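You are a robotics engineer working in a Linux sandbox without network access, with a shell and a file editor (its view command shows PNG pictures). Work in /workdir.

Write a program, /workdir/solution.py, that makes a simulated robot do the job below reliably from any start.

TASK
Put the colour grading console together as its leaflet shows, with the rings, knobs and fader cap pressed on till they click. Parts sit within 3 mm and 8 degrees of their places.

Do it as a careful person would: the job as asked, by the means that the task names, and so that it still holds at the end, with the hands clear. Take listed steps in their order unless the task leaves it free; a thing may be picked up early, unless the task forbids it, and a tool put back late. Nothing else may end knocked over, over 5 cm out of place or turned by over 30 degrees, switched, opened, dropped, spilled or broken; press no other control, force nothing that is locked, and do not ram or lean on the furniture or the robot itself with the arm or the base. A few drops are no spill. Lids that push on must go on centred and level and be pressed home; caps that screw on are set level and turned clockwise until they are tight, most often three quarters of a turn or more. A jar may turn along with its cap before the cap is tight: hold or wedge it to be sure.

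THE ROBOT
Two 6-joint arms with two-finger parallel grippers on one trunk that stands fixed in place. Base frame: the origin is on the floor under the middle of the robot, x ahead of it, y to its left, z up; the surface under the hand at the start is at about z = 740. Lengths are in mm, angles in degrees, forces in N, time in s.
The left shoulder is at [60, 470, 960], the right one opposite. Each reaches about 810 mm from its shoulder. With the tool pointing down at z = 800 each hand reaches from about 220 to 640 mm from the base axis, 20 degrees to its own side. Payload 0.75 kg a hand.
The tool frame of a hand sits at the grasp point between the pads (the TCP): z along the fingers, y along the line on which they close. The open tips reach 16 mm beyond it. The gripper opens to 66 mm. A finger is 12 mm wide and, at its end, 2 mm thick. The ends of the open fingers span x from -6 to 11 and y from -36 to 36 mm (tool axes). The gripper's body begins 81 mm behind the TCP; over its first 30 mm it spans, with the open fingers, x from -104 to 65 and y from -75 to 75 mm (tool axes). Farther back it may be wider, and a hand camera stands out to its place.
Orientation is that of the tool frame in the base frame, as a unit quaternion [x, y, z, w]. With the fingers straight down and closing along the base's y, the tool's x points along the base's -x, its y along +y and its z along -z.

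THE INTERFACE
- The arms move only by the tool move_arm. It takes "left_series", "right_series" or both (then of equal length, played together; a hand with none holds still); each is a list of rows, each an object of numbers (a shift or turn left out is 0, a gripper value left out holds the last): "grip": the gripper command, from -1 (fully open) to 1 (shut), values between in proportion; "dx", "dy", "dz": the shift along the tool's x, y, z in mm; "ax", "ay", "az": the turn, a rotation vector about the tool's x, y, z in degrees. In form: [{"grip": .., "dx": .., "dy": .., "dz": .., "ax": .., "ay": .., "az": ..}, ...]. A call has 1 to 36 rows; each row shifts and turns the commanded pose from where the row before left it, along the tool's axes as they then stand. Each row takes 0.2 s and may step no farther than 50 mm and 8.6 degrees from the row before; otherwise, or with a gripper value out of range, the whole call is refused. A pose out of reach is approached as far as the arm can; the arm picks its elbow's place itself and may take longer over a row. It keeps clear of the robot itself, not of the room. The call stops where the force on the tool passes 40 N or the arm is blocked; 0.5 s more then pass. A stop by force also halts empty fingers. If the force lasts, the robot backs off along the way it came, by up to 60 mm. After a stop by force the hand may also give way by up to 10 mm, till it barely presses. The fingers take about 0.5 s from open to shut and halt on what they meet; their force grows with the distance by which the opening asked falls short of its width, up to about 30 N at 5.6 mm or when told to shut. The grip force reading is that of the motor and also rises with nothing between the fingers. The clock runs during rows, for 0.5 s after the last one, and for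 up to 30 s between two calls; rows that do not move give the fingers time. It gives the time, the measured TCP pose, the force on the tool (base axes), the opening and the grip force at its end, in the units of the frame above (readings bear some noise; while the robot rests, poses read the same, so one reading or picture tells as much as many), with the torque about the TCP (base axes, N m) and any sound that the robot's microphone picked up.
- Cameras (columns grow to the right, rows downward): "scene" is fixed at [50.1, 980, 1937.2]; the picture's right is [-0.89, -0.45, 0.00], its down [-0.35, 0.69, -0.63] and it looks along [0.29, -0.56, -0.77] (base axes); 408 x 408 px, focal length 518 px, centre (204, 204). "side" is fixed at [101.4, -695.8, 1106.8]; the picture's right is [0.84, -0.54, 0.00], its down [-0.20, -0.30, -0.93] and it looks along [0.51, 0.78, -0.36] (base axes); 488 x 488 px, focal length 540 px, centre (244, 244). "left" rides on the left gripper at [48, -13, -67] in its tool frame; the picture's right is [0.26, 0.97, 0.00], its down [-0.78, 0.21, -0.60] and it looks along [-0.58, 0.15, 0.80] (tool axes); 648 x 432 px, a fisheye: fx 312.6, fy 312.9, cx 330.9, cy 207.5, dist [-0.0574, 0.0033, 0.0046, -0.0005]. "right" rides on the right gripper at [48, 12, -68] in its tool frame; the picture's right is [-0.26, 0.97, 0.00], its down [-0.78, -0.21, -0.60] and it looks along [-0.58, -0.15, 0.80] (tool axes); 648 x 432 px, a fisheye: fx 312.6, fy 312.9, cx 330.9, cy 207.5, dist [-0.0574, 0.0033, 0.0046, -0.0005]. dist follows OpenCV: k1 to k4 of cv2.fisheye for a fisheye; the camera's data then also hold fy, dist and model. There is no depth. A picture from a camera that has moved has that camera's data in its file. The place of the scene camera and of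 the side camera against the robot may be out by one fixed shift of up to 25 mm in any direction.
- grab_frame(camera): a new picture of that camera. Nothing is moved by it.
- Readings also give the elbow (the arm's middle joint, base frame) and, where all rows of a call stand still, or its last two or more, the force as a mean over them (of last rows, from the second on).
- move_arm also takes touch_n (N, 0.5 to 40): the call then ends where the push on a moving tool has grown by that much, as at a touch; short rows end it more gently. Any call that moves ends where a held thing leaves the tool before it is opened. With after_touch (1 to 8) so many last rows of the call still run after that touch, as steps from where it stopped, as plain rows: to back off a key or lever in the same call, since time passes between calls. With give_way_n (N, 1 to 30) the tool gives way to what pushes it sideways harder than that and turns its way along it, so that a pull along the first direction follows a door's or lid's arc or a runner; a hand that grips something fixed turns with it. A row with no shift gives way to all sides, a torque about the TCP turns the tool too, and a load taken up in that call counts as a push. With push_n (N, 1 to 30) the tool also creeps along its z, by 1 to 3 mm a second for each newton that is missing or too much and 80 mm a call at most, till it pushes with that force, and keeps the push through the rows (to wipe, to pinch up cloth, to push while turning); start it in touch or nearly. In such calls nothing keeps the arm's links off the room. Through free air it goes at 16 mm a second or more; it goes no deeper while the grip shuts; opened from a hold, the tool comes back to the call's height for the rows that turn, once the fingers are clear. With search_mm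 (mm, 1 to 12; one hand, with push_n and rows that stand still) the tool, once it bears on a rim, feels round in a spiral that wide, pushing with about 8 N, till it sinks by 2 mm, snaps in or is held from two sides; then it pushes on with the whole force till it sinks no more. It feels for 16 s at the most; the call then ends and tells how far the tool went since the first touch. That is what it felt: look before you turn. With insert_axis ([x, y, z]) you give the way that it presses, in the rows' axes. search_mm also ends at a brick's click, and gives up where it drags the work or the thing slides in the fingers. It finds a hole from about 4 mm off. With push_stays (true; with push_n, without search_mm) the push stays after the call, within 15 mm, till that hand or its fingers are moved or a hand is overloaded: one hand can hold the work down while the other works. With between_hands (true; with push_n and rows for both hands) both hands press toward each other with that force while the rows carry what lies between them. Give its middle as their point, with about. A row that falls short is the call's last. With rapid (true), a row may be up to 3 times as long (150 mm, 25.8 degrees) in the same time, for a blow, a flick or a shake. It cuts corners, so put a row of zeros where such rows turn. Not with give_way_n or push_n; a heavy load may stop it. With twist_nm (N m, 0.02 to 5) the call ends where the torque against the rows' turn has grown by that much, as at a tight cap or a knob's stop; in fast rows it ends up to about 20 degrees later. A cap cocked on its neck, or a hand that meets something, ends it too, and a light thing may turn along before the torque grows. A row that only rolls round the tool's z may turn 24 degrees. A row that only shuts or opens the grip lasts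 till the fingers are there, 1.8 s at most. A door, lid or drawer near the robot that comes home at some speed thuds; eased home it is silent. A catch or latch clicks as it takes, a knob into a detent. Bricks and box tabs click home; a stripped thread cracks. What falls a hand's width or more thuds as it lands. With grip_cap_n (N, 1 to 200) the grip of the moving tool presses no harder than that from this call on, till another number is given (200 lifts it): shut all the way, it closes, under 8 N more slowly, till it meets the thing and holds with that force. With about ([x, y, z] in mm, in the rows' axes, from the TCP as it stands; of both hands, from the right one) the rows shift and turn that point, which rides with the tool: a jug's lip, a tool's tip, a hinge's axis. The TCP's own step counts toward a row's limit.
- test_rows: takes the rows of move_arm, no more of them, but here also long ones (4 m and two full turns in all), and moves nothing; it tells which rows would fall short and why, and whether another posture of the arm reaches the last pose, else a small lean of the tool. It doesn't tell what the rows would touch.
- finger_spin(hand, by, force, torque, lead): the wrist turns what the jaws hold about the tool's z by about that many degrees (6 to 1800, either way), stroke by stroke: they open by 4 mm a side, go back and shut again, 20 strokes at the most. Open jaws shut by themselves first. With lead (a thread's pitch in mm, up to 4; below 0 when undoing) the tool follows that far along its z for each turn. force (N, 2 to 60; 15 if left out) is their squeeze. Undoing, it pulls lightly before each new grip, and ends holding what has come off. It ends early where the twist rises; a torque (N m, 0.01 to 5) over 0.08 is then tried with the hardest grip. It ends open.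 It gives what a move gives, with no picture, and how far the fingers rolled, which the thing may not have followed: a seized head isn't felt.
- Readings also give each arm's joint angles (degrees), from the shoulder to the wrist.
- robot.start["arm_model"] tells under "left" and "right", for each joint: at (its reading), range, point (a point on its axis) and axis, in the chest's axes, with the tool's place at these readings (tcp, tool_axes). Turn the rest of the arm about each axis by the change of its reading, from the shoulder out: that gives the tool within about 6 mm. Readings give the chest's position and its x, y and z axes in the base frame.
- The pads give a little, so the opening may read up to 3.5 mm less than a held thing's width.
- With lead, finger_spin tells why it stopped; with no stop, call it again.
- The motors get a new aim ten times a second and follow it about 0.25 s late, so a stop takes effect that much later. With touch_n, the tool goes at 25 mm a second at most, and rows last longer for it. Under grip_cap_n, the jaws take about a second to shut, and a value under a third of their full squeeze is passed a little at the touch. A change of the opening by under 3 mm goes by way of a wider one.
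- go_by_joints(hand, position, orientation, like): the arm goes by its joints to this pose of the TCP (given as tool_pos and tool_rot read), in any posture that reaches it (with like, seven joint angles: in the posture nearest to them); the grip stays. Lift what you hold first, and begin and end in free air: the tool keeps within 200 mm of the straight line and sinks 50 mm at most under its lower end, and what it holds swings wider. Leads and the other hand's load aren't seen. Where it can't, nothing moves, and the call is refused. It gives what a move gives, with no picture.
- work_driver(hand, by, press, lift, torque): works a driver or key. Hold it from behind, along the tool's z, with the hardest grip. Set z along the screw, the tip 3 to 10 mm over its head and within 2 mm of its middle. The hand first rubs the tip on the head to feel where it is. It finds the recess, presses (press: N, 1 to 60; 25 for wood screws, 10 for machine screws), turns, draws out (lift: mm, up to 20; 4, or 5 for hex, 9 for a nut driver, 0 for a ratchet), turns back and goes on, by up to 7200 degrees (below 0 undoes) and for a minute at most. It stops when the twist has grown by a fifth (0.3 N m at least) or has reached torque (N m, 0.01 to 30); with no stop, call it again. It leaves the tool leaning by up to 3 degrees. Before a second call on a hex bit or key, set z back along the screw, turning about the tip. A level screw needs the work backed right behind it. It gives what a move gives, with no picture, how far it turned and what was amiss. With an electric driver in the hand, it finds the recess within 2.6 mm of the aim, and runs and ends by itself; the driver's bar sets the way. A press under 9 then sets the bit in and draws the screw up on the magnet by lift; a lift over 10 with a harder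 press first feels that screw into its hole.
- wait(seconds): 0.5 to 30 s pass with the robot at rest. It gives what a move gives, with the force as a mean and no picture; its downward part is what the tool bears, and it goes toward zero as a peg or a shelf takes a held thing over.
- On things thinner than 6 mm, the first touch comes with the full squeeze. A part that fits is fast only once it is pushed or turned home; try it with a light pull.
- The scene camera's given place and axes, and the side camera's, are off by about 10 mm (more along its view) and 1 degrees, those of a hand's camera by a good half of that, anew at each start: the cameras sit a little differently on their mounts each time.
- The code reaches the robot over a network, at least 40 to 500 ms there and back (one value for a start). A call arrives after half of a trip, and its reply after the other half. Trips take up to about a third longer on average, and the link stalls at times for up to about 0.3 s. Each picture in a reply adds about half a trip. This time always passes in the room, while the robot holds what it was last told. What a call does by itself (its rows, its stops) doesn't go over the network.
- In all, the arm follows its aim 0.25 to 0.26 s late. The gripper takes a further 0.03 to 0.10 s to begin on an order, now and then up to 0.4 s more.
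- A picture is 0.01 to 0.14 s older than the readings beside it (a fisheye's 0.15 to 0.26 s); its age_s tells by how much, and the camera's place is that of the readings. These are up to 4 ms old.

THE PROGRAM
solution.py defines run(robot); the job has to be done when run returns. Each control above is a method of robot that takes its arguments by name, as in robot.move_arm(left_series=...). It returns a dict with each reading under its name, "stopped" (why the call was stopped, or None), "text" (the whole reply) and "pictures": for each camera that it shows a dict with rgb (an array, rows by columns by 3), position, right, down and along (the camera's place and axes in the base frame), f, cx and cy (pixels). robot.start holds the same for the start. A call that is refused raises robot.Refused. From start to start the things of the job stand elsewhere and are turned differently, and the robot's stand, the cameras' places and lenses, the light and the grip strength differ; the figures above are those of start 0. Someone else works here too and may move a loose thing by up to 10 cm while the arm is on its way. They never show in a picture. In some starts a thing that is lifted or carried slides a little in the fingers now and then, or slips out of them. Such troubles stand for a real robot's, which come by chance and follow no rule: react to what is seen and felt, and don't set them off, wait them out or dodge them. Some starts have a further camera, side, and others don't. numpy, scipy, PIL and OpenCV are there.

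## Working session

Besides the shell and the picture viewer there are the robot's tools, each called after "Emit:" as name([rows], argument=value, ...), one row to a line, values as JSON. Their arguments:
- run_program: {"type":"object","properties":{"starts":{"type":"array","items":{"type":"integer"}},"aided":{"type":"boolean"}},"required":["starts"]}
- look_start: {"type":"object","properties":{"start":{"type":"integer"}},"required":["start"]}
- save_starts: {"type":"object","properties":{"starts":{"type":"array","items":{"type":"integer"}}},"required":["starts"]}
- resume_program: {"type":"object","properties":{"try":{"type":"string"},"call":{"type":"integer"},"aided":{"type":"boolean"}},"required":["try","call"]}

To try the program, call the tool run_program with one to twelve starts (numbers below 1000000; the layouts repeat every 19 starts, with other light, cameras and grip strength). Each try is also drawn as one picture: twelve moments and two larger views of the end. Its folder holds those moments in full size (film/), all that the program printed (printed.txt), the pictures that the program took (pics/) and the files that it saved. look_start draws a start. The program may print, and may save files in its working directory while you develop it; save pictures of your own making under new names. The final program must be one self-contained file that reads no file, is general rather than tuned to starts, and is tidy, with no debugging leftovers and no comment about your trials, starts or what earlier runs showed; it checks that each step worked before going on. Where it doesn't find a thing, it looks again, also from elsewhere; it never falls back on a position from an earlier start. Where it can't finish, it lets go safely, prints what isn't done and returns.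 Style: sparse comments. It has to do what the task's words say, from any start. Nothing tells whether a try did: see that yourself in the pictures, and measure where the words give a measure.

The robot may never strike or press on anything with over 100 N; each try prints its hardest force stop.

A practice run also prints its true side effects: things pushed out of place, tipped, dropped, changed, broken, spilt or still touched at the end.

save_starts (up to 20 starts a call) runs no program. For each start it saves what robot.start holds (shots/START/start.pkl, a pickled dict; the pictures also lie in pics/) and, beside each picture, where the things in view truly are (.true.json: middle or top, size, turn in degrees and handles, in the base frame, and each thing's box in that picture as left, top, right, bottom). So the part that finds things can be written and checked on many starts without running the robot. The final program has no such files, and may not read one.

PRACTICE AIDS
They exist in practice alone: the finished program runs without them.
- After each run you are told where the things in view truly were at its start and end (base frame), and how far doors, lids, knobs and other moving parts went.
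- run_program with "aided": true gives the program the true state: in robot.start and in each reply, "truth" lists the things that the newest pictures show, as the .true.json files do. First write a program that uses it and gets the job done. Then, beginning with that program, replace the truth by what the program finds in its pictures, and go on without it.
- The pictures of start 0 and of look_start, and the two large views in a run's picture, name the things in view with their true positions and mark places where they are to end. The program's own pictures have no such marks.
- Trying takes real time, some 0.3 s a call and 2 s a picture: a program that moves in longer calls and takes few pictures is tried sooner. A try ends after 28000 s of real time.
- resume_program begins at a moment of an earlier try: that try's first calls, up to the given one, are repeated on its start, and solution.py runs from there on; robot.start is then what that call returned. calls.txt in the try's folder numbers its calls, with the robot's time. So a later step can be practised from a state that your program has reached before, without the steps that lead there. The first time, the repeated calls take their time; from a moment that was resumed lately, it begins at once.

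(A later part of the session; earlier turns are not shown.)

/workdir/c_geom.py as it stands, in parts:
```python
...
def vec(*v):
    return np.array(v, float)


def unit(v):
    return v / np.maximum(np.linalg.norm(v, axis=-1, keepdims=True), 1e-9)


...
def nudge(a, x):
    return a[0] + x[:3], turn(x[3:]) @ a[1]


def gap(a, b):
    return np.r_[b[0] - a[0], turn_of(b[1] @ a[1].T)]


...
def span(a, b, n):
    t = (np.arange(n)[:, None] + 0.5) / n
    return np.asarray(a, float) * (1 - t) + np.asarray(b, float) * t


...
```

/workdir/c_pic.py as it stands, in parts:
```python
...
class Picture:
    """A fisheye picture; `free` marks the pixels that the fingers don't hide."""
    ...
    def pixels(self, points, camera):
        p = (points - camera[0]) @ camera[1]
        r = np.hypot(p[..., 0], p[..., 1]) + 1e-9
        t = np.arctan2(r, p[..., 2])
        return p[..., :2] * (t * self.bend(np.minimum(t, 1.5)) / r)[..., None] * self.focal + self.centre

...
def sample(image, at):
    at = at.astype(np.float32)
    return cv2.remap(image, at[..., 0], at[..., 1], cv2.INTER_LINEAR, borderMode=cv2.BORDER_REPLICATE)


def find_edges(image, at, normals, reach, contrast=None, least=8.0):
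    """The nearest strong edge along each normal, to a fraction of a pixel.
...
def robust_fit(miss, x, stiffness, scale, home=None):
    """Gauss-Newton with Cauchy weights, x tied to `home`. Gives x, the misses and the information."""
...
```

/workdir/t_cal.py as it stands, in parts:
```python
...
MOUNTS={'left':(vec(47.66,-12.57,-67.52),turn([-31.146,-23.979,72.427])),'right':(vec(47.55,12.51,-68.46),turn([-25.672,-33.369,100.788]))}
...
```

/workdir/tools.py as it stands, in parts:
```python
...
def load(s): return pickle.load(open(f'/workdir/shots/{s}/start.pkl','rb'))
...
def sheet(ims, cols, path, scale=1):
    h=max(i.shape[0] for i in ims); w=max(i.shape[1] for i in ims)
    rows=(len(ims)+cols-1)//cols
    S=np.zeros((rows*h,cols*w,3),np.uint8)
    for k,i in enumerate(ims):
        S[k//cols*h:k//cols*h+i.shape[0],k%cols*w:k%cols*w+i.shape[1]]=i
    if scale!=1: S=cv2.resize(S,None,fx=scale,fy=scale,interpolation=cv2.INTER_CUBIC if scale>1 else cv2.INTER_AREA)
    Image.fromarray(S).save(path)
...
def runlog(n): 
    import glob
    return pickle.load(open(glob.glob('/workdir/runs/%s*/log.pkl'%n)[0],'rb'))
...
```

```bash
cd /workdir; cat c_geom.py c_pic.py c_console.py
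```

```text
"""Assembles the colour grading console: balls, rings, trim knobs, fader cap.

Both hand cameras and arms are first calibrated on the console's printed face.
Lengths are in mm, angles in degrees, poses are (position, rotation matrix).
"""
import cv2
import numpy as np
from scipy.optimize import least_squares
from scipy.spatial.transform import Rotation

UP = np.array([0.0, 0.0, 1.0])
TABLE = 740.0


def vec(*v):
    return np.array(v, float)


def unit(v):
    return v / np.maximum(np.linalg.norm(v, axis=-1, keepdims=True), 1e-9)


def turn(degrees):
    return cv2.Rodrigues(np.radians(np.asarray(degrees, float)))[0]


def turn_of(R):
    return np.degrees(Rotation.from_matrix(R).as_rotvec())


def square(R):
    u, _, v = np.linalg.svd(R)
    return u @ v


def wrap(a):
    return (a + 180.0) % 360.0 - 180.0


def chain(a, b):
    return a[0] + a[1] @ b[0], a[1] @ b[1]


def inverse(a):
    return -a[1].T @ a[0], a[1].T


def nudge(a, x):
    return a[0] + x[:3], turn(x[3:]) @ a[1]


def gap(a, b):
    return np.r_[b[0] - a[0], turn_of(b[1] @ a[1].T)]


def flat_pose(x, y, z, yaw):
    return vec(x, y, z), turn([0, 0, yaw])


def yaw_of(R):
    return np.degrees(np.arctan2(R[1, 0], R[0, 0]))


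def circle(n):
    a = np.arange(n) * 2 * np.pi / n
    return np.stack([np.cos(a), np.sin(a), np.zeros(n)], 1)


def span(a, b, n):
    t = (np.arange(n)[:, None] + 0.5) / n
    return np.asarray(a, float) * (1 - t) + np.asarray(b, float) * t


def tool_frame(heading, lean):
    """Fingers down, leaning towards `heading`; the camera is on the side away from it."""
    return turn([0, 0, heading]) @ turn([0, -lean, 0]) @ np.diag([-1.0, 1.0, -1.0])


# ---------------------------------------------------------------- pictures

class Picture:
    """A fisheye picture; `free` marks the pixels that the fingers don't hide."""

    def __init__(self, data):
        self.rgb = np.asarray(data["rgb"])[..., :3].astype(np.float32)
        self.focal = vec(data["f"], data.get("fy", data["f"]))
        self.centre = vec(data["cx"], data["cy"])
        self.dist = np.asarray(data["dist"], float)
        self.read_pose = vec(*data["position"]), square(np.stack([data["right"], data["down"], data["along"]], 1))
        rows, cols = self.rgb.shape[:2]
        v, u = np.mgrid[:rows, :cols]
        self.lens = (np.hypot(u - self.centre[0], v - self.centre[1]) < 0.98 * self.focal[0]) \
            & (u > 3) & (v > 3) & (u < cols - 4) & (v < rows - 4)
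        self.free = self.lens

    def bend(self, t):
        k, s = self.dist, t * t
        return 1 + s * (k[0] + s * (k[1] + s * (k[2] + s * k[3])))

    def pixels(self, points, camera):
        p = (points - camera[0]) @ camera[1]
        r = np.hypot(p[..., 0], p[..., 1]) + 1e-9
        t = np.arctan2(r, p[..., 2])
        return p[..., :2] * (t * self.bend(np.minimum(t, 1.5)) / r)[..., None] * self.focal + self.centre

    def rays(self, pixels, camera):
        p = (np.asarray(pixels, float) - self.centre) / self.focal
        t = d = np.linalg.norm(p, axis=-1, keepdims=True) + 1e-9
        for _ in range(8):
            t = d / self.bend(t)
        return np.concatenate([np.sin(t) * p / d, np.cos(t)], -1) @ camera[1].T

    def shows(self, pixels, mask=None):
        mask = self.free if mask is None else mask
        at = np.clip(np.round(pixels), 0, [mask.shape[1] - 1, mask.shape[0] - 1]).astype(int)
        return mask[at[..., 1], at[..., 0]]

    def normals(self, points, along, outward, camera):
        """Pixels of outline points, and the outline's outward normals in the picture."""
        at = self.pixels(points, camera)
        t = unit(self.pixels(points + 0.05 * along, camera) - at)
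        n = np.stack([t[:, 1], -t[:, 0]], 1)
        side = ((self.pixels(points + 0.05 * outward, camera) - at) * n).sum(1)
        return at, n * np.where(side < 0, -1.0, 1.0)[:, None]

    def from_above(self, camera, z, xs, ys):
        x, y = np.meshgrid(xs, ys, indexing="ij")
        at = self.pixels(np.stack([x, y, np.full_like(x, z)], -1), camera)
        return sample(self.rgb, at), self.shows(at)


def sample(image, at):
    at = at.astype(np.float32)
    return cv2.remap(image, at[..., 0], at[..., 1], cv2.INTER_LINEAR, borderMode=cv2.BORDER_REPLICATE)


def find_edges(image, at, normals, reach, contrast=None, least=8.0):
    """The nearest strong edge along each normal, to a fraction of a pixel.

    `contrast` is the expected colour inside less that outside; without it any step counts.
    """
    s = np.arange(-reach - 2, reach + 2.01, 0.5)
    line = at[:, None] + s[None, :, None] * normals[:, None]
    across = 1.5 * normals[:, None, ::-1] * [1, -1]
    profile = (sample(image, line) + sample(image, line + across) + sample(image, line - across)) / 3
    profile = profile.reshape(len(at), len(s), -1)
    step = profile[:, :-4] - profile[:, 4:]
    step = (step[:, :-2] + 2 * step[:, 1:-1] + step[:, 2:]) / 4
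    g = np.linalg.norm(step, axis=2) if contrast is None else (step * unit(contrast)[..., None, :]).sum(2)
    s = s[3:-3]
    i, k = np.arange(len(at)), np.argmax((g * np.exp(-0.5 * (s / reach) ** 2))[:, 1:-1], 1) + 1
    a, b, c = g[i, k - 1], g[i, k], g[i, k + 1]
    shift = s[k] + 0.5 * np.clip(0.5 * (a - c) / np.minimum(a - 2 * b + c, -1e-6), -0.5, 0.5)
    return at + shift[:, None] * normals, (b >= a) & (b >= c) & (b > least)


def robust_fit(miss, x, stiffness, scale, home=None):
    """Gauss-Newton with Cauchy weights, x tied to `home`. Gives x, the misses and the information."""
    home = x if home is None else home
    r = miss(x)
    J = np.stack([(miss(x + 1e-3 * e) - r) / 1e-3 for e in np.eye(len(x))], 1)
    prior, step = np.diag(np.asarray(stiffness, float) ** 2), np.zeros(len(x))
    for soft in (4, 2, 1, 1, 1, 1):
        w = 1 / (1 + ((r + J @ step) / (soft * scale)) ** 2)
        info = J.T @ (J * w[:, None])
        step = -np.linalg.solve(info + prior, J.T @ (w * r) + prior @ (x - home))
    return x + step, miss(x + step), info


# ---------------------------------------------------------------- the console
# Its frame: origin in the middle of the face, x towards HIGHLIGHTS, y towards the knobs.

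FACE_HEIGHT = 32.0
CASE = (149.4, 83.7)
SOCKETS = [vec(-95, -30, 0), vec(0, -30, 0), vec(95, -30, 0)]
SHAFTS = {"red": vec(-118, 52, 0), "green": vec(-70, 52, 0), "blue": vec(-22, 52, 0)}
FADER = vec(108, 52, 0)
POST_HEIGHT = 14.0
DISC, COLLAR = 14.54, 22.5
DISPLAY = (8.92, 71.24, 36.83, 66.99)
LABELS = {"grey": (-36.0, 36.0, -79.0, -64.1), "white": (58.8, 130.8, -79.0, -64.1)}
PAINT = {"face": vec(84, 88, 104), "red": vec(185, 55, 48), "green": vec(62, 120, 75), "blue": vec(60, 90, 150),
         "display": vec(60, 57, 56), "white": vec(205, 200, 190), "grey": vec(130, 126, 124),
         "collar": vec(32, 30, 30), "table": vec(140, 165, 135)}


def console_edges(eye):
    """Points on the edges seen from `eye`, with their outward directions and contrasts."""
    found = []

    def add(points, outward, contrast):
        found.append((points, np.broadcast_to(outward, points.shape), np.broadcast_to(contrast, points.shape)))

    def box(x0, x1, y0, y1, nx, ny, paint):
        for y, s in ((y0, -1), (y1, 1)):
            add(span((x0 + 1.5, y, 0), (x1 - 1.5, y, 0), nx), vec(0, s, 0), PAINT[paint] - PAINT["face"])
        for x, s in ((x0, -1), (x1, 1)):
            add(span((x, y0 + 1.5, 0), (x, y1 - 1.5, 0), ny), vec(s, 0, 0), PAINT[paint] - PAINT["face"])

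    for colour, middle in SHAFTS.items():
        add(middle + DISC * circle(32), circle(32), PAINT[colour] - PAINT["face"])
    box(*DISPLAY, 16, 9, "display")
    for paint, corners in LABELS.items():
        box(*corners, 14, 4, paint)
    for s in (-1, 1):
        for y0, y1 in ((31, 44), (62, 74)):
            x = FADER[0] + 0.14 + 1.75 * s
            add(span((x, y0, 0), (x, y1, 0), 4), vec(s, 0, 0), PAINT["display"] - PAINT["face"])
    for middle in SOCKETS:
        points = middle + COLLAR * circle(36)
        far = ((eye - points) * circle(36)).sum(1) < 0
        add(points + np.outer(far, 1.9 * UP), circle(36), PAINT["collar"] - PAINT["face"])
    for a, b, out, n in (((-140, 83.2), (140, 83.2), (0, 1), 40), ((-140, -84.2), (140, -84.2), (0, -1), 40),
                         ((CASE[0], -78), (CASE[0], 78), (1, 0), 24), ((-CASE[0], -78), (-CASE[0], 78), (-1, 0), 24)):
        if (eye[:2] - a) @ out < 0:
            add(span((*a, -1.75), (*b, -1.75), n), vec(*out, 0), vec(-0.5, -1, 0.8))
    return [np.vstack(column) for column in zip(*found)]


class ConsoleFit:
    """The camera's pose in the console's frame, from the edges in one picture."""

    def __init__(self, picture, camera, reaches, hidden=None, trust=0.02):
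        x = np.zeros(6)
        self.camera, self.hits, self.share, self.info = camera, 0, 0.0, np.zeros((6, 6))
        for reach in reaches:
            now = nudge(camera, x)
            points, outward, contrast = console_edges(now[0])
            at, normals = picture.normals(points, np.cross(UP, outward), outward, now)
            seen = picture.shows(at)
            if hidden:
                seen &= ~hidden(points, now[0])
            edge, good = find_edges(picture.rgb, at, normals, reach, contrast)
            good &= seen
            if good.sum() < 20:
                return
            x, miss, info = robust_fit(
                lambda v: ((picture.pixels(points[good], nudge(camera, v)) - edge[good]) * normals[good]).sum(1),
                x, trust * vec(1, 1, 1, 3, 3, 3), max(0.35, reach / 6), np.zeros(6))
        self.camera, self.info = nudge(camera, x), info
        self.hits = int((abs(miss) < 0.7).sum())
        self.share = self.hits / seen.sum()

    def sound(self, hits=60):
        return self.hits >= hits and self.share > 0.55


def contrasts(rgb):
    """Brightness and two colour differences, all free of the exposure."""
    log = np.log(rgb + 12.0)
    return np.stack([log.mean(-1) * 0.6, log[..., 1] - log[..., 2], log[..., 0] - log[..., 1]], -1).astype(np.float32)


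def console_guesses(picture, camera, count=4):
    """Likely poses of the console, from matching a drawing of it to the view from above."""
    cell = 4.0
    xs, ys = np.arange(0, 1000, cell), np.arange(-600, 500, cell)
    view, seen = picture.from_above(camera, TABLE + FACE_HEIGHT, xs, ys)
    view, seen = contrasts(view), seen.astype(np.float32)
    side = np.arange(-50, 51) * cell
    grid = np.stack(np.meshgrid(side, side, indexing="ij"), -1)
    guesses = []
    for yaw in range(-180, 180, 5):
        x, y = np.moveaxis(grid @ turn([0, 0, yaw])[:2, :2], -1, 0)
        drawing = np.where(((abs(x) < CASE[0]) & (abs(y) < CASE[1]))[..., None], PAINT["face"], PAINT["table"])
        for paint, (x0, x1, y0, y1) in [("display", DISPLAY), *LABELS.items()]:
            drawing[(x > x0) & (x < x1) & (y > y0) & (y < y1)] = PAINT[paint]
        for paint, middle, radius in [(c, m, DISC) for c, m in SHAFTS.items()] + [("collar", m, COLLAR) for m in SOCKETS]:
            drawing[np.hypot(x - middle[0], y - middle[1]) < radius] = PAINT[paint]
        inside = ((abs(x) < CASE[0] + 22) & (abs(y) < CASE[1] + 22)).astype(np.float32)
        drawing = cv2.GaussianBlur(contrasts(drawing), (0, 0), 1.0) * inside[..., None]

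        def match(a, b):
            return cv2.filter2D(a, -1, b, borderType=cv2.BORDER_CONSTANT)

        n = match(seen, inside) + 1.0
        both, own, other = 0.0, match(seen * (view ** 2).sum(-1), inside), match(seen, (drawing ** 2).sum(-1))
        for k in range(3):
            a, b = match(seen * view[..., k], inside), match(seen, drawing[..., k])
            both = both + match(seen * view[..., k], drawing[..., k]) - a * b / n
            own, other = own - a * a / n, other - b * b / n
        score = both / np.sqrt(np.maximum(own, 5) * np.maximum(other, 5)) * np.minimum(1, 2.2 * n / inside.sum())
        i, j = np.unravel_index(score.argmax(), score.shape)
        guesses.append((score[i, j], xs[i], ys[j], yaw))
    return [flat_pose(x, y, TABLE + FACE_HEIGHT, yaw) for _, x, y, yaw in sorted(guesses, reverse=True)[:count]]


def seek_console(picture, camera, console=None, hidden=None):
    """Fits the console near where it is expected, else wherever it is."""
    fits = []
    if console is not None:
        expected = chain(inverse(console), camera)
        for reaches in ((4, 3, 2), (14, 10, 6, 4, 2.5, 2)):
            fits.append(ConsoleFit(picture, expected, reaches, hidden))
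            if fits[-1].sound() and fits[-1].share > 0.7:
                return fits[-1]
    for guess in console_guesses(picture, camera):
        fits.append(ConsoleFit(picture, chain(inverse(guess), camera), (16, 12, 10, 7, 5, 3, 2.5, 2), hidden))
    return max(fits, key=lambda fit: fit.hits)
```

```bash
cd /workdir; cat c_kin.py c_cal.py base.py t_core.py t_cal.py
```

```text
# ---------------------------------------------------------------- kinematics

class Linkage:
    """The six joints of an arm as its motors read them."""

    def __init__(self, model, chest):
        self.used = [i for i, axis in enumerate(model["axis"]) if np.any(axis)]
        self.at = np.array(model["at"], float)[self.used]
        self.range = np.array(model["range"], float)[self.used]
        self.points = np.array(model["point"], float)[self.used] + chest
        self.axes = unit(np.array(model["axis"], float)[self.used])
        self.tool = vec(*model["tcp"]) + chest, square(np.array(model["tool_axes"], float).T)
        self.shoulder = self.points[1]
        self.hand = np.linalg.norm(self.tool[0] - self.points[4])

    def solve(self, q):
        pose, points, axes = (np.zeros(3), np.eye(3)), [], []
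        for point, axis, angle in zip(self.points, self.axes, q - self.at):
            points.append(pose[0] + pose[1] @ point)
            axes.append(pose[1] @ axis)
            R = turn(axis * angle)
            pose = chain(pose, (point - R @ point, R))
        return chain(pose, self.tool), np.array(points), np.array(axes)

    def pose(self, q):
        return self.solve(q)[0]

    def jacobian(self, q):
        pose, points, axes = self.solve(q)
        return np.vstack([np.radians(np.cross(axes, pose[0] - points)).T, axes.T])

    def weight_torques(self, q):
        pose, points, axes = self.solve(q)
        masses = ((0.4 * points[1] + 0.6 * points[2], 8.0, 1), ((points[2] + points[4]) / 2, 7.0, 2),
                  (points[4] + 80 * pose[1][:, 2], 8.0, 5))
        return sum(np.cross(axes, middle - points)[:, 2] * -w * (np.arange(6) <= last) for middle, w, last in masses) / 1000

    def bearing(self, p):
        return np.degrees(np.arctan2(p[1] - self.shoulder[1], p[0] - self.shoulder[0]))

    def stretch(self, pose):
        return np.linalg.norm(pose[0] - self.hand * pose[1][:, 2] - self.shoulder)

    def joints(self, pose, q=None):
        """Joint angles for a pose with the elbow up; near q if that is given."""
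        if q is None:
            q = vec(0, 35, 75, 0, 55, 0)
            q[0] = self.at[0] + self.axes[0, 2] * (self.bearing(pose[0]) - self.bearing(self.points[4]))
            now, _, axes = self.solve(q)
            q[5] = axes[5, 2] * wrap(yaw_of(pose[1][:, 1:]) - yaw_of(now[1][:, 1:]))
        for _ in range(40):
            step = np.linalg.solve(self.jacobian(q), gap(self.pose(q), pose))
            q = q + step / max(1, abs(step).max() / 12)
            q[2] = max(q[2], 14.0)
            if abs(step).max() < 1e-4:
                break
        return wrap(q)


# ---------------------------------------------------------------- calibration

class Calibration:
    """Joint offsets, sag and camera mount of each arm, fitted together with the console's place.

    An arm's values: 6 joint offsets, 4 sag factors (joints 2 to 5), 6 for the mount.
    """
    SPREAD = np.r_[0.8, 0.8, 0.8, 2.5, 2.5, 4.0, 0.08, 0.12, 0.3, 0.3, 7, 7, 7, 0.5, 0.5, 0.5]
    USUAL = np.r_[np.zeros(6), 0.0, -0.0, 0, -0.0, np.zeros(6)]
    NOISE = vec(0.25, 0.25, 0.25, 0.06, 0.06, 0.06)

    def __init__(self, linkages, mounts):
        self.linkages, self.mounts = linkages, mounts
        self.values = {side: self.USUAL.copy() for side in linkages}
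        self.height, self.places, self.views, self.fingers = TABLE + FACE_HEIGHT, [], [], {}

    def mount(self, side, values=None):
        return nudge(self.mounts[side], (self.values[side] if values is None else values)[10:])

    def error(self, side, q, values=None, torques=None):
        values = self.values[side] if values is None else values
        torques = self.linkages[side].weight_torques(q) if torques is None else torques
        return values[:6] + np.r_[0, values[6:10], 0] * torques

    def tool(self, side, q):
        return self.linkages[side].pose(q + self.error(side, q))

    def console(self):
        x, y, yaw = self.places[-1]
        return flat_pose(x, y, self.height, yaw)

    @classmethod
    def weights(cls, info):
        spread = 0.3 ** 2 * np.linalg.inv(info + 1e-6 * np.eye(6)) + np.diag(cls.NOISE ** 2)
        return np.linalg.cholesky(np.linalg.inv(spread)).T

    def add_view(self, side, q, fit, moved=False):
        if moved or not self.places:
            place = chain(chain(self.tool(side, q), self.mount(side)), inverse(fit.camera))
            self.places.append(vec(*place[0][:2], yaw_of(place[1])))
        self.views.append((side, q, self.linkages[side].weight_torques(q), fit.camera, self.weights(fit.info),
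                           len(self.places) - 1))
        return self.solve()

    def add_fingers(self, side, mount, info):
        self.fingers[side] = mount, self.weights(info)
        self.solve()

    def solve(self):
        """Refits everything; gives how far the newest view is off, in mm."""
        sides, n = list(self.values), len(self.SPREAD)
        x = np.concatenate([*self.values.values(), [self.height], *self.places])
        own = {side: np.arange(n) + n * k for k, side in enumerate(sides)}
        z = n * len(sides)

        def view_miss(x, side, q, torques, seen, _, k):
            values, (cx, cy, yaw) = x[own[side]], x[z + 1 + 3 * k:z + 4 + 3 * k]
            tool = self.linkages[side].pose(q + self.error(side, q, values, torques))
            return gap(seen, chain(inverse(flat_pose(cx, cy, x[z], yaw)), chain(tool, self.mount(side, values))))

        terms = [(lambda x, v=v: v[4] @ view_miss(x, *v), np.r_[own[v[0]], z, z + 1 + 3 * v[5] + np.arange(3)])
                 for v in self.views]
        terms += [(lambda x, s=s, m=m, w=w: w @ gap(m, self.mount(s, x[own[s]])), own[s][10:])
                  for s, (m, w) in self.fingers.items()]
        home = np.concatenate([self.USUAL] * len(sides) + [[TABLE + FACE_HEIGHT], *self.places])
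        prior = np.concatenate([self.SPREAD] * len(sides) + [[2.0], np.full(3 * len(self.places), 100.0)]) ** -2.0
        for soft in (1e3, 30, 4):
            A, b = np.diag(prior), prior * (x - home)
            for miss, used in terms:
                r = miss(x)
                J = np.stack([(miss(x + 1e-3 * np.eye(len(x))[k]) - r) / 1e-3 for k in used], 1)
                w = 1 / (1 + r @ r / soft ** 2)
                A[np.ix_(used, used)] += w * J.T @ J
                b[used] += w * J.T @ r
            x = x - np.linalg.solve(A, b)
        self.values = {side: x[own[side]] for side in sides}
        self.height, self.places = x[z], list(x[z + 1:].reshape(-1, 3))
        self.misses = [view_miss(x, *v) for v in self.views]
        self.spread = np.sqrt(np.diag(np.linalg.inv(A)))
        return np.linalg.norm(self.misses[-1][:3]) if self.views else 0.0


import numpy as np, pickle
from scipy.spatial.transform import Rotation as Rot
DOWN=np.diag([-1.,1,-1])
SH={'left':np.array([60,470,960.]),'right':np.array([60,-470,960.])}
def pose(r,h): return np.array(r[h+'_tool_pos'],float), Rot.from_quat(r[h+'_tool_rot']).as_matrix()
def ori(head,tilt,side=0): return Rot.from_euler('ZYX',[head,-tilt,side],degrees=True).as_matrix()@DOWN
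def radial(h,p): return float(np.degrees(np.arctan2(p[1]-SH[h][1],p[0]-SH[h][0])))
def stretch(h,p,R): return np.linalg.norm(p-200*R[:,2]-SH[h])
def rows_to(p0,R0,p1,R1,step=40,astep=7):
    rv=Rot.from_matrix(R0.T@R1).as_rotvec()
    n=max(1,int(np.ceil(max(np.linalg.norm(p1-p0)/step,np.degrees(np.linalg.norm(rv))/astep))))
    rows=[];R=R0
    for i in range(n):
        d=R.T@(p1-p0)/n;a=np.degrees(rv)/n
        rows.append(dict(dx=d[0],dy=d[1],dz=d[2],ax=a[0],ay=a[1],az=a[2]))
        R=R@Rot.from_rotvec(rv/n).as_matrix()
    return [{k:float(v) for k,v in r.items()} for r in rows]
class Bot:
    def __init__(s,robot):
        s.robot=robot; s.r=robot.start; s.cmd={h:pose(s.r,h) for h in SH}; s.log=[]
        s.truth=robot.start.get('truth')
    def show(s,h,tag=''):
        r=s.r;p,R=pose(r,h);c=s.cmd[h]
        print(tag,'t%.1f'%r['time'],h[0],p,'err',(p-c[0]).round(1),np.degrees(Rot.from_matrix(R@c[1].T).as_rotvec()).round(1),'F',r[h+'_ft_force'],'op',r[h+'_opening'],r[h+'_finger_force'],r['stopped'],[l for l in r['text'].split('\n') if not l.startswith(('left','right','chest','time'))])
    def rows(s,h,rows,**k):
        s.r=s.robot.move_arm(**{h+'_series':rows},**k); return s.r
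    def move(s,h,p,R=None,step=40,settle=0,grip=None,**k):
        p=np.array(p,float); R=s.cmd[h][1] if R is None else R
        rows=rows_to(*s.cmd[h],p,R,step)+[{}]*settle
        if grip is not None: rows[0]=dict(rows[0],grip=grip)
        for i in range(0,len(rows),36):
            s.rows(h,rows[i:i+36],**k)
            if s.r['stopped']: break
        s.cmd[h]=(p,R); s.show(h)
        if s.r['stopped']: s.cmd[h]=pose(s.r,h)
    def joints(s,h,p,R,like=None):
        k={} if like is None else dict(like=like)
        s.r=s.robot.go_by_joints(hand=h,position=[float(x) for x in p],orientation=[float(x) for x in Rot.from_matrix(R).as_quat()],**k)
        s.cmd[h]=(np.array(p,float),R); s.show(h,'J'); print('   ',s.r[h+'_joint angles'])
    def grip(s,h,g,n=3,**k):
        s.rows(h,[{'grip':g}]*n,**k); s.show(h,'G')
    def pic(s,h,cam=None,tag=''):
        s.r=s.robot.wait(seconds=0.5)
        g=s.robot.grab_frame(camera=cam or h); c=g['pictures'][cam or h]
        s.log.append(dict(hand=h,cam=cam or h,pic=c,r={k:v for k,v in s.r.items() if k not in('pictures',)},cmd=s.cmd[h],tag=tag,truth=g.get('truth')))
        return c
    def save(s): pickle.dump(dict(log=s.log,truth=s.truth,model=s.robot.start.get('arm_model')),open('log.pkl','wb'))
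    def thing(s,name): return [t for t in s.truth if name in t['name']]
from scipy.optimize import least_squares
import sys
J=[0,1,3,4,5,6]
def fk(m,q):
    R=np.eye(3);t=np.zeros(3)
    for i in J:
        a=np.array(m['axis'][i],float);c=np.array(m['point'][i],float)
        Q=Rot.from_rotvec(a/np.linalg.norm(a)*np.radians(q[i]-m['at'][i])).as_matrix()
        t=t+R@(c-Q@c);R=R@Q
    u,_,v=np.linalg.svd(R@np.array(m['tool_axes']).T)
    return R@m['tcp']+t+[0,0,960],u@v
def ik(m,p,R,q0):
    def f(x):
        q=np.array(q0,float);q[J]+=x;pp,RR=fk(m,q);return np.r_[pp-p,200*Rot.from_matrix(RR@R.T).as_rotvec()]
    q=np.array(q0,float);q[J]+=least_squares(f,np.zeros(6)).x;return q
sys.stdout=open('out.txt','w',buffering=1)
np.set_printoptions(suppress=True,linewidth=170,precision=2)
exec(''.join(open('/workdir/'+f).read() for f in('c_geom.py','c_pic.py','c_console.py','c_kin.py','c_cal.py')))
from tools import runlog,load
import pickle,time
np.set_printoptions(suppress=True,linewidth=170,precision=2)
from con1 import fingermask
if __name__=='__main__':
  for h in('left','right'):
    M=[]
    for s in range(19):
        d=load(s);k=Linkage(d['arm_model'][h],vec(0,0,960));m=chain(inverse(k.tool),Picture(d['pictures'][h]).read_pose);M.append(np.r_[m[0],turn_of(m[1])])
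    print(h,np.mean(M,0).round(3).tolist(),np.std(M,0))
  out=[]
  for nm in('003_start0','003_start1','003_start5'):
    L=runlog(nm);M={h:fingermask(L,h) for h in('left','right')};o=''
    t=time.time()
    for i,e in enumerate(L['log']):
        if e['cam'] not in M or (e['tag']=='grip' and e['r'][e['hand']+'_opening']<60): continue
        P=Picture(e['pic']);P.free=P.lens&~M[e['cam']]
        f=seek_console(P,P.read_pose)
        o+=' %d:%.2f'%(f.hits,f.share);out.append((nm,i,f.camera,f.info,f.hits,f.share))
    print(nm,o,time.time()-t)
  pickle.dump(out,open('tmp/fits.pkl','wb'))
from t_core import *
from types import SimpleNamespace as NS
MOUNTS={'left':(vec(47.66,-12.57,-67.52),turn([-31.146,-23.979,72.427])),'right':(vec(47.55,12.51,-68.46),turn([-25.672,-33.369,100.788]))}
def links(L): return {h:Linkage(L['model'][h],vec(0,0,960)) for h in MOUNTS}
def picq(K,e):
    h=e['cam'];return K[h].joints(chain(Picture(e['pic']).read_pose,inverse(MOUNTS[h])),np.array(e['r'][h+'_joint angles'])[K[h].used])
if __name__=='__main__':
  F=pickle.load(open('tmp/fits.pkl','rb'));out={}
  for nm in('003_start0','003_start1','003_start5'):
    L=runlog(nm);K=links(L);C=Calibration(K,MOUNTS);sol=C.solve;C.solve=lambda:0
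    for n,i,cam,info,hits,share in F:
        e=L['log'][i] if n==nm else None
        if e and share>.65 and hits>70 and cam[0][2]>30: C.add_view(e['cam'],picq(K,e),NS(camera=cam,info=info))
    t=time.time();sol();sol();print(nm,len(C.views),time.time()-t,C.places,C.height,np.sqrt(np.mean(np.square(C.misses),0)))
    for h in K: print(h,C.values[h])
    print(C.spread[16:33]);out[nm]={h:C.mount(h) for h in K}
  pickle.dump(out,open('tmp/mounts.pkl','wb'))
```

```bash
cd /workdir; cat fing2.py tools.py; cat shots/0/pics/*right*.true.json | head -c 2500; ls runs runs/003_start0 | head -40
```

```text
from t_cal import *
from tools import sheet
MT=pickle.load(open('tmp/mounts.pkl','rb'))
def lines(F,op):
    T1,T2,B1,B2=vec(*F[0:3]),vec(*F[3:6]),vec(F[6],F[7],-35),vec(F[8],F[9],-45)
    P=[];A=[];O=[];G=[]
    for s in(-1,1):
        f=lambda p:p*[1,s,1]+[0,s*op/2,0]
        for g,(a,b,n,o,t0,t1) in enumerate(((T1,B1,16,(1,1,.6),.04,1),(T2,B2,18,(-1,-.3,.2),.04,1),(T1,T2,4,(0,0,1),.15,.85))):
            P.append(f(span(a+(b-a)*t0,a+(b-a)*t1,n)));A.append(np.tile(unit(f(b)-f(a)),(n,1)));O.append(np.tile(vec(*o)*[1,s,1],(n,1)));G+=[g+3*(s>0)]*n
    return np.vstack(P),np.vstack(A),np.vstack(O),np.array(G)
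F=np.array([6.3,1.5,18.9,-.1,-.4,14.9,18.8,22.6,-25.7,7.3]);data=[];M={}
for nm in MT:
    L=runlog(nm)
    for h in MOUNTS:
        M[nm,h]=np.zeros(6)
        for e in L['log']:
            if e['cam']==h and e['r'][h+'_opening']>30: data.append(((nm,h),Picture(e['pic']),e['r'][h+'_opening']))
keys=list(M)
for it,reach in enumerate((8,6,4,3,2,2)):
    obs=[]
    for k,P,op in data:
        cam=nudge(MT[k[0]][k[1]],M[k]);X,A,O,G=lines(F,op);at,n=P.normals(X,A,O,cam);e,g=find_edges(P.rgb,at,n,reach,least=15);g&=P.shows(at);obs.append((k,P,op,e,n,g,1 if op>60 else 4))
    def res(x,full=False):
        out=[((P.pixels(lines(x[:10],op)[0],nudge(MT[k[0]][k[1]],x[10+6*keys.index(k):][:6]))-e)*n).sum(1)*g*(1 if full else w*.3) for k,P,op,e,n,g,w in obs]
        if full: return np.array(out)
        return np.r_[np.concatenate(out),(x[10:].reshape(-1,6)/[.3,.5,.8,.1,.1,.5]).ravel()]
    x=np.r_[F,np.concatenate([M[k] for k in keys])]
    x,r,info=robust_fit(res,x,np.ones(len(x))*.05,.3 if it>2 else .6);F=x[:10]
    for i,k in enumerate(keys):M[k]=x[10+6*i:][:6]
r=res(x,True);print(F);[print(k,M[k]) for k in keys]
r[r==0]=np.nan
for k in keys[:2]+keys[4:]:
  for opn in(1,4): print(k,opn,np.nanmedian(r[[i for i,o in enumerate(obs) if o[0]==k and o[6]==opn]],0)[::3].round(1))
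ims=[]
for i in(0,1,-1,-30):
    k,P,op=data[i];im=(255*(P.rgb/255)**.6).astype(np.uint8)
    for u in P.pixels(lines(F,op)[0],nudge(MT[k[0]][k[1]],M[k])): cv2.circle(im,tuple(u.round().astype(int).tolist()),1,(255,0,255),-1)
    ims.append(im[60:400])
sheet(ims,2,'tmp/a.png')
import pickle, json, numpy as np, cv2
from PIL import Image
def load(s): return pickle.load(open(f'/workdir/shots/{s}/start.pkl','rb'))
def truth(s):
    import glob
    out={}
    for f in glob.glob(f'/workdir/shots/{s}/pics/*.true.json'):
        for t in json.load(open(f))['things']:
            out[(t['name'],tuple(t['centre']))]=t
    return list(out.values())
def sheet(ims, cols, path, scale=1):
    h=max(i.shape[0] for i in ims); w=max(i.shape[1] for i in ims)
    rows=(len(ims)+cols-1)//cols
    S=np.zeros((rows*h,cols*w,3),np.uint8)
    for k,i in enumerate(ims):
        S[k//cols*h:k//cols*h+i.shape[0],k%cols*w:k%cols*w+i.shape[1]]=i
    if scale!=1: S=cv2.resize(S,None,fx=scale,fy=scale,interpolation=cv2.INTER_CUBIC if scale>1 else cv2.INTER_AREA)
    Image.fromarray(S).save(path)
from scipy.spatial.transform import Rotation as Rot
from scipy.optimize import least_squares
np.set_printoptions(suppress=True,linewidth=170,precision=2)
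K=(312.6,312.9,330.9,207.5); D=np.array([-0.0574,0.0033,0.0046,-0.0005])
def proj(P):
    r=np.hypot(P[...,0],P[...,1])+1e-12; t=np.arctan2(r,P[...,2]); t2=t*t
    s=t*(1+t2*(D[0]+t2*(D[1]+t2*(D[2]+t2*D[3]))))/r
    return np.stack([K[0]*s*P[...,0]+K[2],K[1]*s*P[...,1]+K[3]],-1)
def ray(uv):
    uv=np.asarray(uv,float);x=(uv[...,0]-K[2])/K[0];y=(uv[...,1]-K[3])/K[1];d=np.hypot(x,y)+1e-12;t=d.copy()
    for _ in range(12):
        t2=t*t;t=d/(1+t2*(D[0]+t2*(D[1]+t2*(D[2]+t2*D[3]))))
    return np.stack([np.sin(t)*x/d,np.sin(t)*y/d,np.cos(t)],-1)
def campose(c):
    R=np.stack([c['right'],c['down'],c['along']],1);u,_,v=np.linalg.svd(R);return np.array(c['position'],float),u@v
def runlog(n): 
    import glob
    return pickle.load(open(glob.glob('/workdir/runs/%s*/log.pkl'%n)[0],'rb'))
def conframe(t):
    t=[x for x in t if 'console' in x['name']][0]
    return np.array([t['centre'][0],t['centre'][1],740.]),Rot.from_euler('z',t['yaw'],degrees=True).as_matrix()
def ortho(rgb,p,R,z,x0=-165,x1=165,y0=-100,y1=100,s=3):
    X,Y=np.meshgrid(np.arange(x0,x1,1/s),np.arange(y1,y0,-1/s))
    uv=proj((np.stack([X,Y,np.full_like(X,z)],-1)-p)@R).astype(np.float32)
    return cv2.remap(rgb,uv[...,0],uv[...,1],cv2.INTER_CUBIC)
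{"time_s": 0.0, "things": [{"name": "grading console case", "centre": [488.0, -100.0, 763.0], "size": [300.0, 170.0, 46.0], "yaw": -84.0, "tilt": 0, "foot_top_z": [740.0, 786.0], "box": [300, 38, 565, 241]}, {"name": "trackball", "centre": [504.0, 117.0, 765.0], "size": [40.0, 40.0, 40.0], "yaw": -93.0, "tilt": 0, "foot_top_z": [745.0, 785.0], "box": [565, 132, 592, 165]}, {"name": "trackball", "centre": [574.0, 113.0, 765.0], "size": [40.0, 40.0, 40.0], "yaw": -93.0, "tilt": 0, "foot_top_z": [745.0, 785.0]}, {"name": "trackball", "centre": [644.0, 109.0, 765.0], "size": [40.0, 40.0, 40.0], "yaw": -93.0, "tilt": 0, "foot_top_z": [745.0, 785.0]}, {"name": "black trackball ring", "centre": [636.0, -288.0, 749.0], "size": [57.0, 57.0, 18.0], "yaw": 94.0, "tilt": 0, "foot_top_z": [740.0, 758.0], "box": [302, 241, 341, 275]}, {"name": "grey trackball ring", "centre": [399.0, -315.0, 749.0], "size": [57.0, 57.0, 18.0], "yaw": 110.0, "tilt": 0, "foot_top_z": [740.0, 758.0], "box": [221, 88, 276, 142]}, {"name": "white trackball ring", "centre": [539.0, -309.0, 749.0], "size": [57.0, 57.0, 18.0], "yaw": 102.0, "tilt": 0, "foot_top_z": [740.0, 758.0], "box": [266, 189, 310, 231]}, {"name": "red trim knob", "centre": [434.0, 145.0, 749.0], "size": [22.0, 22.0, 19.0], "yaw": 115.0, "tilt": 0, "foot_top_z": [740.0, 759.0], "box": [580, 87, 601, 112]}, {"name": "green trim knob", "centre": [571.0, 234.0, 749.0], "size": [22.0, 22.0, 19.0], "yaw": 87.0, "tilt": 0, "foot_top_z": [740.0, 759.0], "box": [601, 163, 615, 179]}, {"name": "blue trim knob", "centre": [523.0, 242.0, 749.0], "size": [22.0, 22.0, 19.0], "yaw": 87.0, "tilt": 0, "foot_top_z": [740.0, 759.0], "box": [608, 139, 624, 158]}, {"name": "yellow fader cap", "centre": [658.0, 182.0, 749.0], "size": [34.0, 16.0, 19.0], "yaw":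 6.0, "tilt": 0, "foot_top_z": [740.0, 759.0]}, {"name": "brass thumb nut", "centre": [440.0, -475.0, 747.0], "size": [25.0, 25.0, 14.0], "yaw": 90.0, "tilt": 0, "foot_top_z": [740.0, 754.0], "box": [148, 166, 166, 185]}, {"name": "brass thumb nut", "centre": [500.0, -475.0, 747.0], "size": [25.0, 25.0, 14.0], "yaw": 90.0, "tilt": 0, "foot_top_z": [740.0, 754.0], "box": [166, 200, 183, 218]}, {"name": "red film gate", "centre": [575.0, -468.0, 760.0], "size": [46.0, 14.0, 40.0], "yaw": -5.0, "tilt": 0, "foot_top_z": [740.0, 780.0]}, {"name": "white guide roller", "centre": [433.0, -540.0, 752.0], "size": [23.0, 24.0, 24.0], "yaw": -90.0, "tilt": 0, "foot_top_z": [740.0, 764.0], "box": [11runs:
002_start0
003_start0
003_start1
003_start5
004_start0

runs/003_start0:
calls.txt
film
film.png
log.pkl
pics
printed.txt
solution.py
```

View /workdir/start0/pics/000_scene.png

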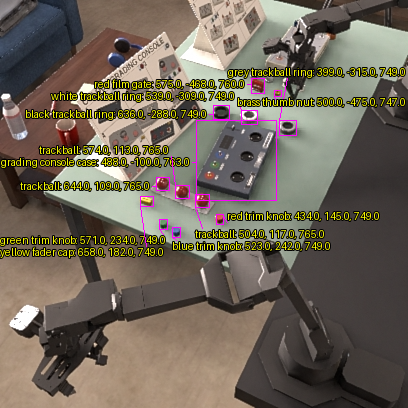

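View /workdir/start0/pics/000_right.png

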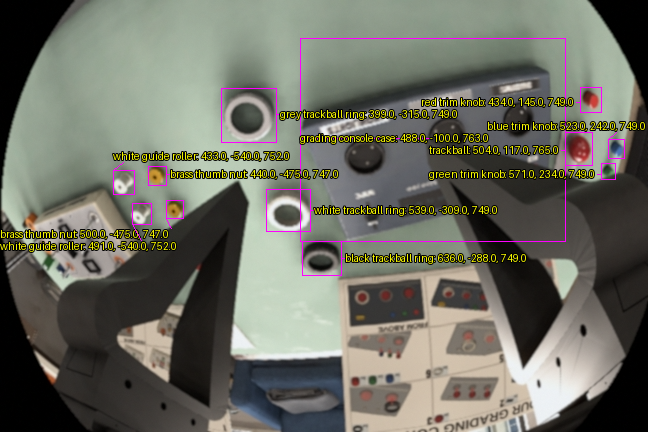

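```bash
cd /workdir; cat > c_fing.py <<'EOF'
# ---------------------------------------------------------------- the fingers
# Corners in the tool's frame, with y counted outwards from the pad.

TIP_BACK, TIP_FRONT = vec(8.12, 0.65, 17.92), vec(-1.69, 0.03, 16.44)
ROOT_BACK, ROOT_FRONT = vec(18.38, 24.54, -35), vec(-23.86, 6.14, -45)
FINGER_BULK = ([TIP_BACK, TIP_FRONT, ROOT_BACK, ROOT_FRONT, (8, 3, 17), (15, -1, -35), (-22, -1, -35)],
               [ROOT_BACK, ROOT_FRONT, (15, -1, -35), (24, 0, -50), (28, 29, -42), (36, 30, -52), (36, 0, -62),
                (36, 32, -70), (-40, 25, -80), (-40, 0, -80)])


def on_finger(points, side, opening):
    return np.asarray(points, float) * [1, side, 1] + [0, side * opening / 2, 0]


def finger_edges(opening):
    found = []
    for side in (-1, 1):
        for a, b, n, outward, t0, t1 in ((TIP_BACK, ROOT_BACK, 16, (1, 1, 0.6), 0.04, 1),
                                         (TIP_FRONT, ROOT_FRONT, 18, (-1, -0.3, 0.2), 0.04, 1),
                                         (TIP_BACK, TIP_FRONT, 4, (0, 0, 1), 0.15, 0.85)):
            found.append((on_finger(span(a + (b - a) * t0, a + (b - a) * t1, n), side, opening),
                          np.tile(on_finger(unit(b - a), side, 0), (n, 1)), np.tile(on_finger(outward, side, 0), (n, 1))))
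    return [np.vstack(column) for column in zip(*found)]


def finger_mask(picture, mount, opening, margin):
    mask = np.zeros(picture.lens.shape, np.uint8)
    for side in (-1, 1):
        for bulk in FINGER_BULK:
            corners = on_finger(bulk, side, opening)
            points = np.vstack([span(a, b, 6) for a in corners for b in corners])
            cv2.fillConvexPoly(mask, cv2.convexHull(picture.pixels(points, mount).round().astype(np.int32)), 1)
    return cv2.dilate(mask, cv2.getStructuringElement(cv2.MORPH_ELLIPSE, (2 * margin + 1,) * 2)) > 0


def fit_fingers(views, mount):
    """The camera's mount from the fingers' edges in some (picture, opening). Gives mount, information, share."""
    steps = np.arange(-16, 16.1, 1.0)
    shifts = np.stack(np.meshgrid(steps, steps, steps, indexing="ij"), -1).reshape(-1, 3)
    shifts = shifts[np.linalg.norm(shifts, axis=1) < 18]
    score = -(shifts ** 2).sum(1) * 2e-4 * len(views)
    for picture, opening in views:
        points, along, outward = (a[::2] for a in finger_edges(opening))
        normals = picture.normals(points, along, outward, mount)[1]
        at = picture.pixels(points - shifts[:, None], mount)
        grey = cv2.GaussianBlur(np.log(picture.rgb.mean(2) + 25), (0, 0), 1.5)
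        dx, dy = (sample(cv2.Sobel(grey, -1, *d, scale=1 / 8), at) for d in ((1, 0), (0, 1)))
        across, slant = abs(dx * normals[:, 0] + dy * normals[:, 1]), abs(dx * normals[:, 1] - dy * normals[:, 0])
        score += np.tanh(np.maximum(across - slant, 0) / 0.06).mean(1)
    x = np.r_[shifts[score.argmax()], 0, 0, 0]
    for reach in (4, 3, 2, 2):
        seen = []
        for picture, opening in views:
            points, along, outward = finger_edges(opening)
            at, normals = picture.normals(points, along, outward, nudge(mount, x))
            edge, good = find_edges(picture.rgb, at, normals, reach, least=15)
            seen.append((picture, points[good], edge[good], normals[good]))
        x, miss, info = robust_fit(
            lambda v: np.concatenate([((p.pixels(a, nudge(mount, v)) - e) * n).sum(1) for p, a, e, n in seen]),
            x, vec(0.05, 0.05, 0.05, 0.8, 0.8, 0.8) * len(views) ** 0.5, max(0.3, reach / 7), np.zeros(6))
    return nudge(mount, x), info / len(views), (abs(miss) < 0.8).sum() / len(points) / len(views)


EOF
sed -i "s/'c_console.py','c_kin.py'/'c_console.py','c_fing.py','c_kin.py'/" t_core.py
cat > t_f.py <<'EOF'
from t_cal import *
from tools import sheet
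MT=pickle.load(open('tmp/mounts.pkl','rb'));ims=[]
for nm in MT:
    L=runlog(nm)
    for h in MOUNTS:
        V=[(Picture(e['pic']),e['r'][h+'_opening']) for e in L['log'] if e['cam']==h]
        O=[v for v in V if v[1]>60]
        print(nm,h,gap(MOUNTS[h],MT[nm][h]),[round(v[1]) for v in V if v[1]<60])
        for sel in (O[:1],O[1:4],O[4:9]):
            t=time.time();m,info,sh=fit_fingers(sel,MOUNTS[h]);print('   ',gap(MT[nm][h],m),round(sh,2),round(time.time()-t,2))
        if nm=='003_start0':
          for P,op in [O[3]]+[v for v in V if v[1]<60]:
            im=(255*(P.rgb/255)**.6).astype(np.uint8);k=finger_mask(P,m,op,4).astype(np.uint8)
            cv2.drawContours(im,cv2.findContours(k,cv2.RETR_LIST,cv2.CHAIN_APPROX_NONE)[0],-1,(255,0,255),1);ims.append(im)
sheet(ims[:6],3,'tmp/a.png',.7)
for s in range(19):
    d=load(s);print(s,[ (gap(MOUNTS[h],r[0]).round(1).tolist(),round(r[2],2)) for h in MOUNTS for r in [fit_fingers([(Picture(d['pictures'][h]),d[h+'_opening'])],MOUNTS[h])]])
EOF
python t_f.py
```

```text
003_start0 left [-5.62  8.01 -4.29 -0.2  -0.4   0.02] [33, 0]
    [ 0.02 -0.36  2.04 -0.18  0.12  0.22] 0.75 0.21
    [ 0.26 -0.33  1.61 -0.19  0.09  0.23] 0.8 0.62
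    [ 0.28 -0.34  1.59 -0.18  0.07  0.23] 0.86 0.69
003_start0 right [ 6.26 -0.02 -8.28 -0.47  0.18 -0.02] [33, 0]
    [ 0.3   0.66  0.77  0.3  -0.01 -0.04] 0.87 0.13
    [0.17 0.7  0.91 0.3  0.02 0.01] 0.8 0.39
    [ 0.13  0.65  0.98  0.31  0.02 -0.01] 0.75 0.67
003_start1 left [-8.3   1.43  8.47 -0.69  0.38 -0.08] [33, 0]
    [ 0.67 -2.1  -3.19 -0.36 -0.03 -0.12] 0.61 0.13
    [-0.02 -0.38 -0.51 -0.18 -0.05  0.26] 0.88 0.38
    [-0.02 -0.32 -0.54 -0.15 -0.04  0.28] 0.89 0.67
003_start1 right [-7.95  3.36  4.33  0.54 -0.37  0.01] [33, 0]
    [ 0.24  0.33  1.27  0.1  -0.12 -0.22] 0.89 0.15
    [ 0.01  0.28  1.67  0.1  -0.05 -0.2 ] 0.85 0.45
    [ 0.04  0.15  1.67  0.04 -0.05 -0.25] 0.78 0.66
003_start5 left [ 8.12  1.6  -7.86 -0.24 -0.2  -0.08] [33, 0]
    [-0.56 -0.95 -0.35 -0.13  0.07 -0.6 ] 0.93 0.13
    [-0.36 -0.97 -0.54 -0.12  0.02 -0.6 ] 0.91 0.41
    [-0.35 -1.05 -0.56 -0.15  0.01 -0.63] 0.91 0.74
003_start5 right [-5.32  3.29  6.04 -0.47  0.63 -0.01] [33, 0]
    [-1.74 -4.73  7.12 -0.47 -0.1  -0.96] 0.78 0.13
    [-0.04  0.57  0.09  0.06 -0.05  0.43] 0.82 0.44
    [-0.05  0.48  0.09  0.02 -0.03  0.4 ] 0.8 0.8
0 [([-5.7, 7.9, -2.1, -0.3, -0.3, 0.3], np.float64(0.79)), ([6.4, 0.5, -7.4, -0.2, 0.2, -0.1], np.float64(0.74))]
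1 [([-8.2, 1.0, 7.9, -0.8, 0.2, 0.1], np.float64(0.87)), ([-7.7, 3.5, 5.7, 0.5, -0.5, -0.3], np.float64(0.91))]
2 [([-11.0, 6.4, 12.3, 0.2, 0.3, 0.0], np.float64(0.86)), ([7.1, -4.0, 2.1, 0.5, -0.1, 0.3], np.float64(0.61))]
3 [([4.4, 3.9, -3.9, -0.3, -0.5, -0.1], np.float64(0.86)), ([3.1, 1.3, -7.5, -0.6, -0.0, 0.5], np.float64(0.93))]
4 [([10.1, -3.1, -7.3, -0.6, 0.2, 0.5], np.float64(0.71)), ([4.7, 4.9, -0.6, 0.0, -0.0, -0.5], np.float64(0.95))]
5 [([7.7, 1.0, -8.1, -0.3, -0.2, -0.6], np.float64(0.89)), ([-5.4, 3.8, 6.4, -0.4, 0.5, 0.4], np.float64(0.8))]
6 [([-0.1, 0.4, 6.2, 0.0, -0.0, 0.2], np.float64(0.76)), ([0.5, 0.4, 1.5, -0.1, -0.2, 0.5], np.float64(0.8))]
7 [([-1.6, 0.2, -1.0, 0.0, -0.1, 0.5], np.float64(0.88)), ([-5.2, -1.5, 3.1, 0.2, -0.2, 0.1], np.float64(0.84))]
8 [([-1.4, -2.0, -6.7, -0.4, -0.1, -0.4], np.float64(0.83)), ([8.7, 0.4, -6.0, -0.2, 0.5, 0.2], np.float64(0.91))]
9 [([-3.3, 0.5, -4.0, 0.1, -0.3, 0.1], np.float64(0.92)), ([1.9, 2.6, -2.5, 0.6, 0.5, 0.2], np.float64(0.83))]
10 [([1.1, 1.7, 5.4, -0.3, 0.0, -0.4], np.float64(0.82)), ([1.1, 1.4, 0.6, 0.4, -0.1, 0.2], np.float64(0.95))]
11 [([1.3, -1.4, 1.6, -0.5, 0.3, 0.0], np.float64(0.76)), ([0.4, -3.4, 3.5, -0.8, 0.0, -1.1], np.float64(0.76))]
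12 [([2.2, -4.2, -3.8, -0.1, -0.1, -0.3], np.float64(0.86)), ([-0.8, -2.0, 2.0, -0.1, -0.5, 0.1], np.float64(0.89))]
13 [([2.3, -0.5, -1.5, -0.6, -0.2, -0.4], np.float64(0.84)), ([8.9, -0.4, -8.0, -0.1, -0.6, -0.1], np.float64(0.89))]
14 [([-8.9, 1.2, 7.9, 0.1, -0.1, 0.1], np.float64(0.89)), ([4.4, -0.1, 8.3, -1.2, -0.5, -1.8], np.float64(0.8))]
15 [([-3.6, -1.4, -4.8, -0.2, -0.1, -0.1], np.float64(0.91)), ([-3.3, 3.1, -0.4, 0.3, -0.4, -0.6], np.float64(0.88))]
16 [([-1.2, -2.2, 1.5, 0.4, 0.0, 0.1], np.float64(0.8)), ([-3.9, 1.0, 4.3, -0.5, -0.3, -0.3], np.float64(0.86))]
17 [([3.3, 0.8, -3.0, -0.1, -0.9, 0.2], np.float64(0.87)), ([-5.3, -1.3, -3.9, 0.3, -0.0, -0.3], np.float64(0.93))]
18 [([3.8, -3.2, -9.6, -0.2, -0.2, 0.1], np.float64(0.89)), ([-4.5, 1.4, 11.3, 0.1, 0.0, 0.3], np.float64(0.75))]
```

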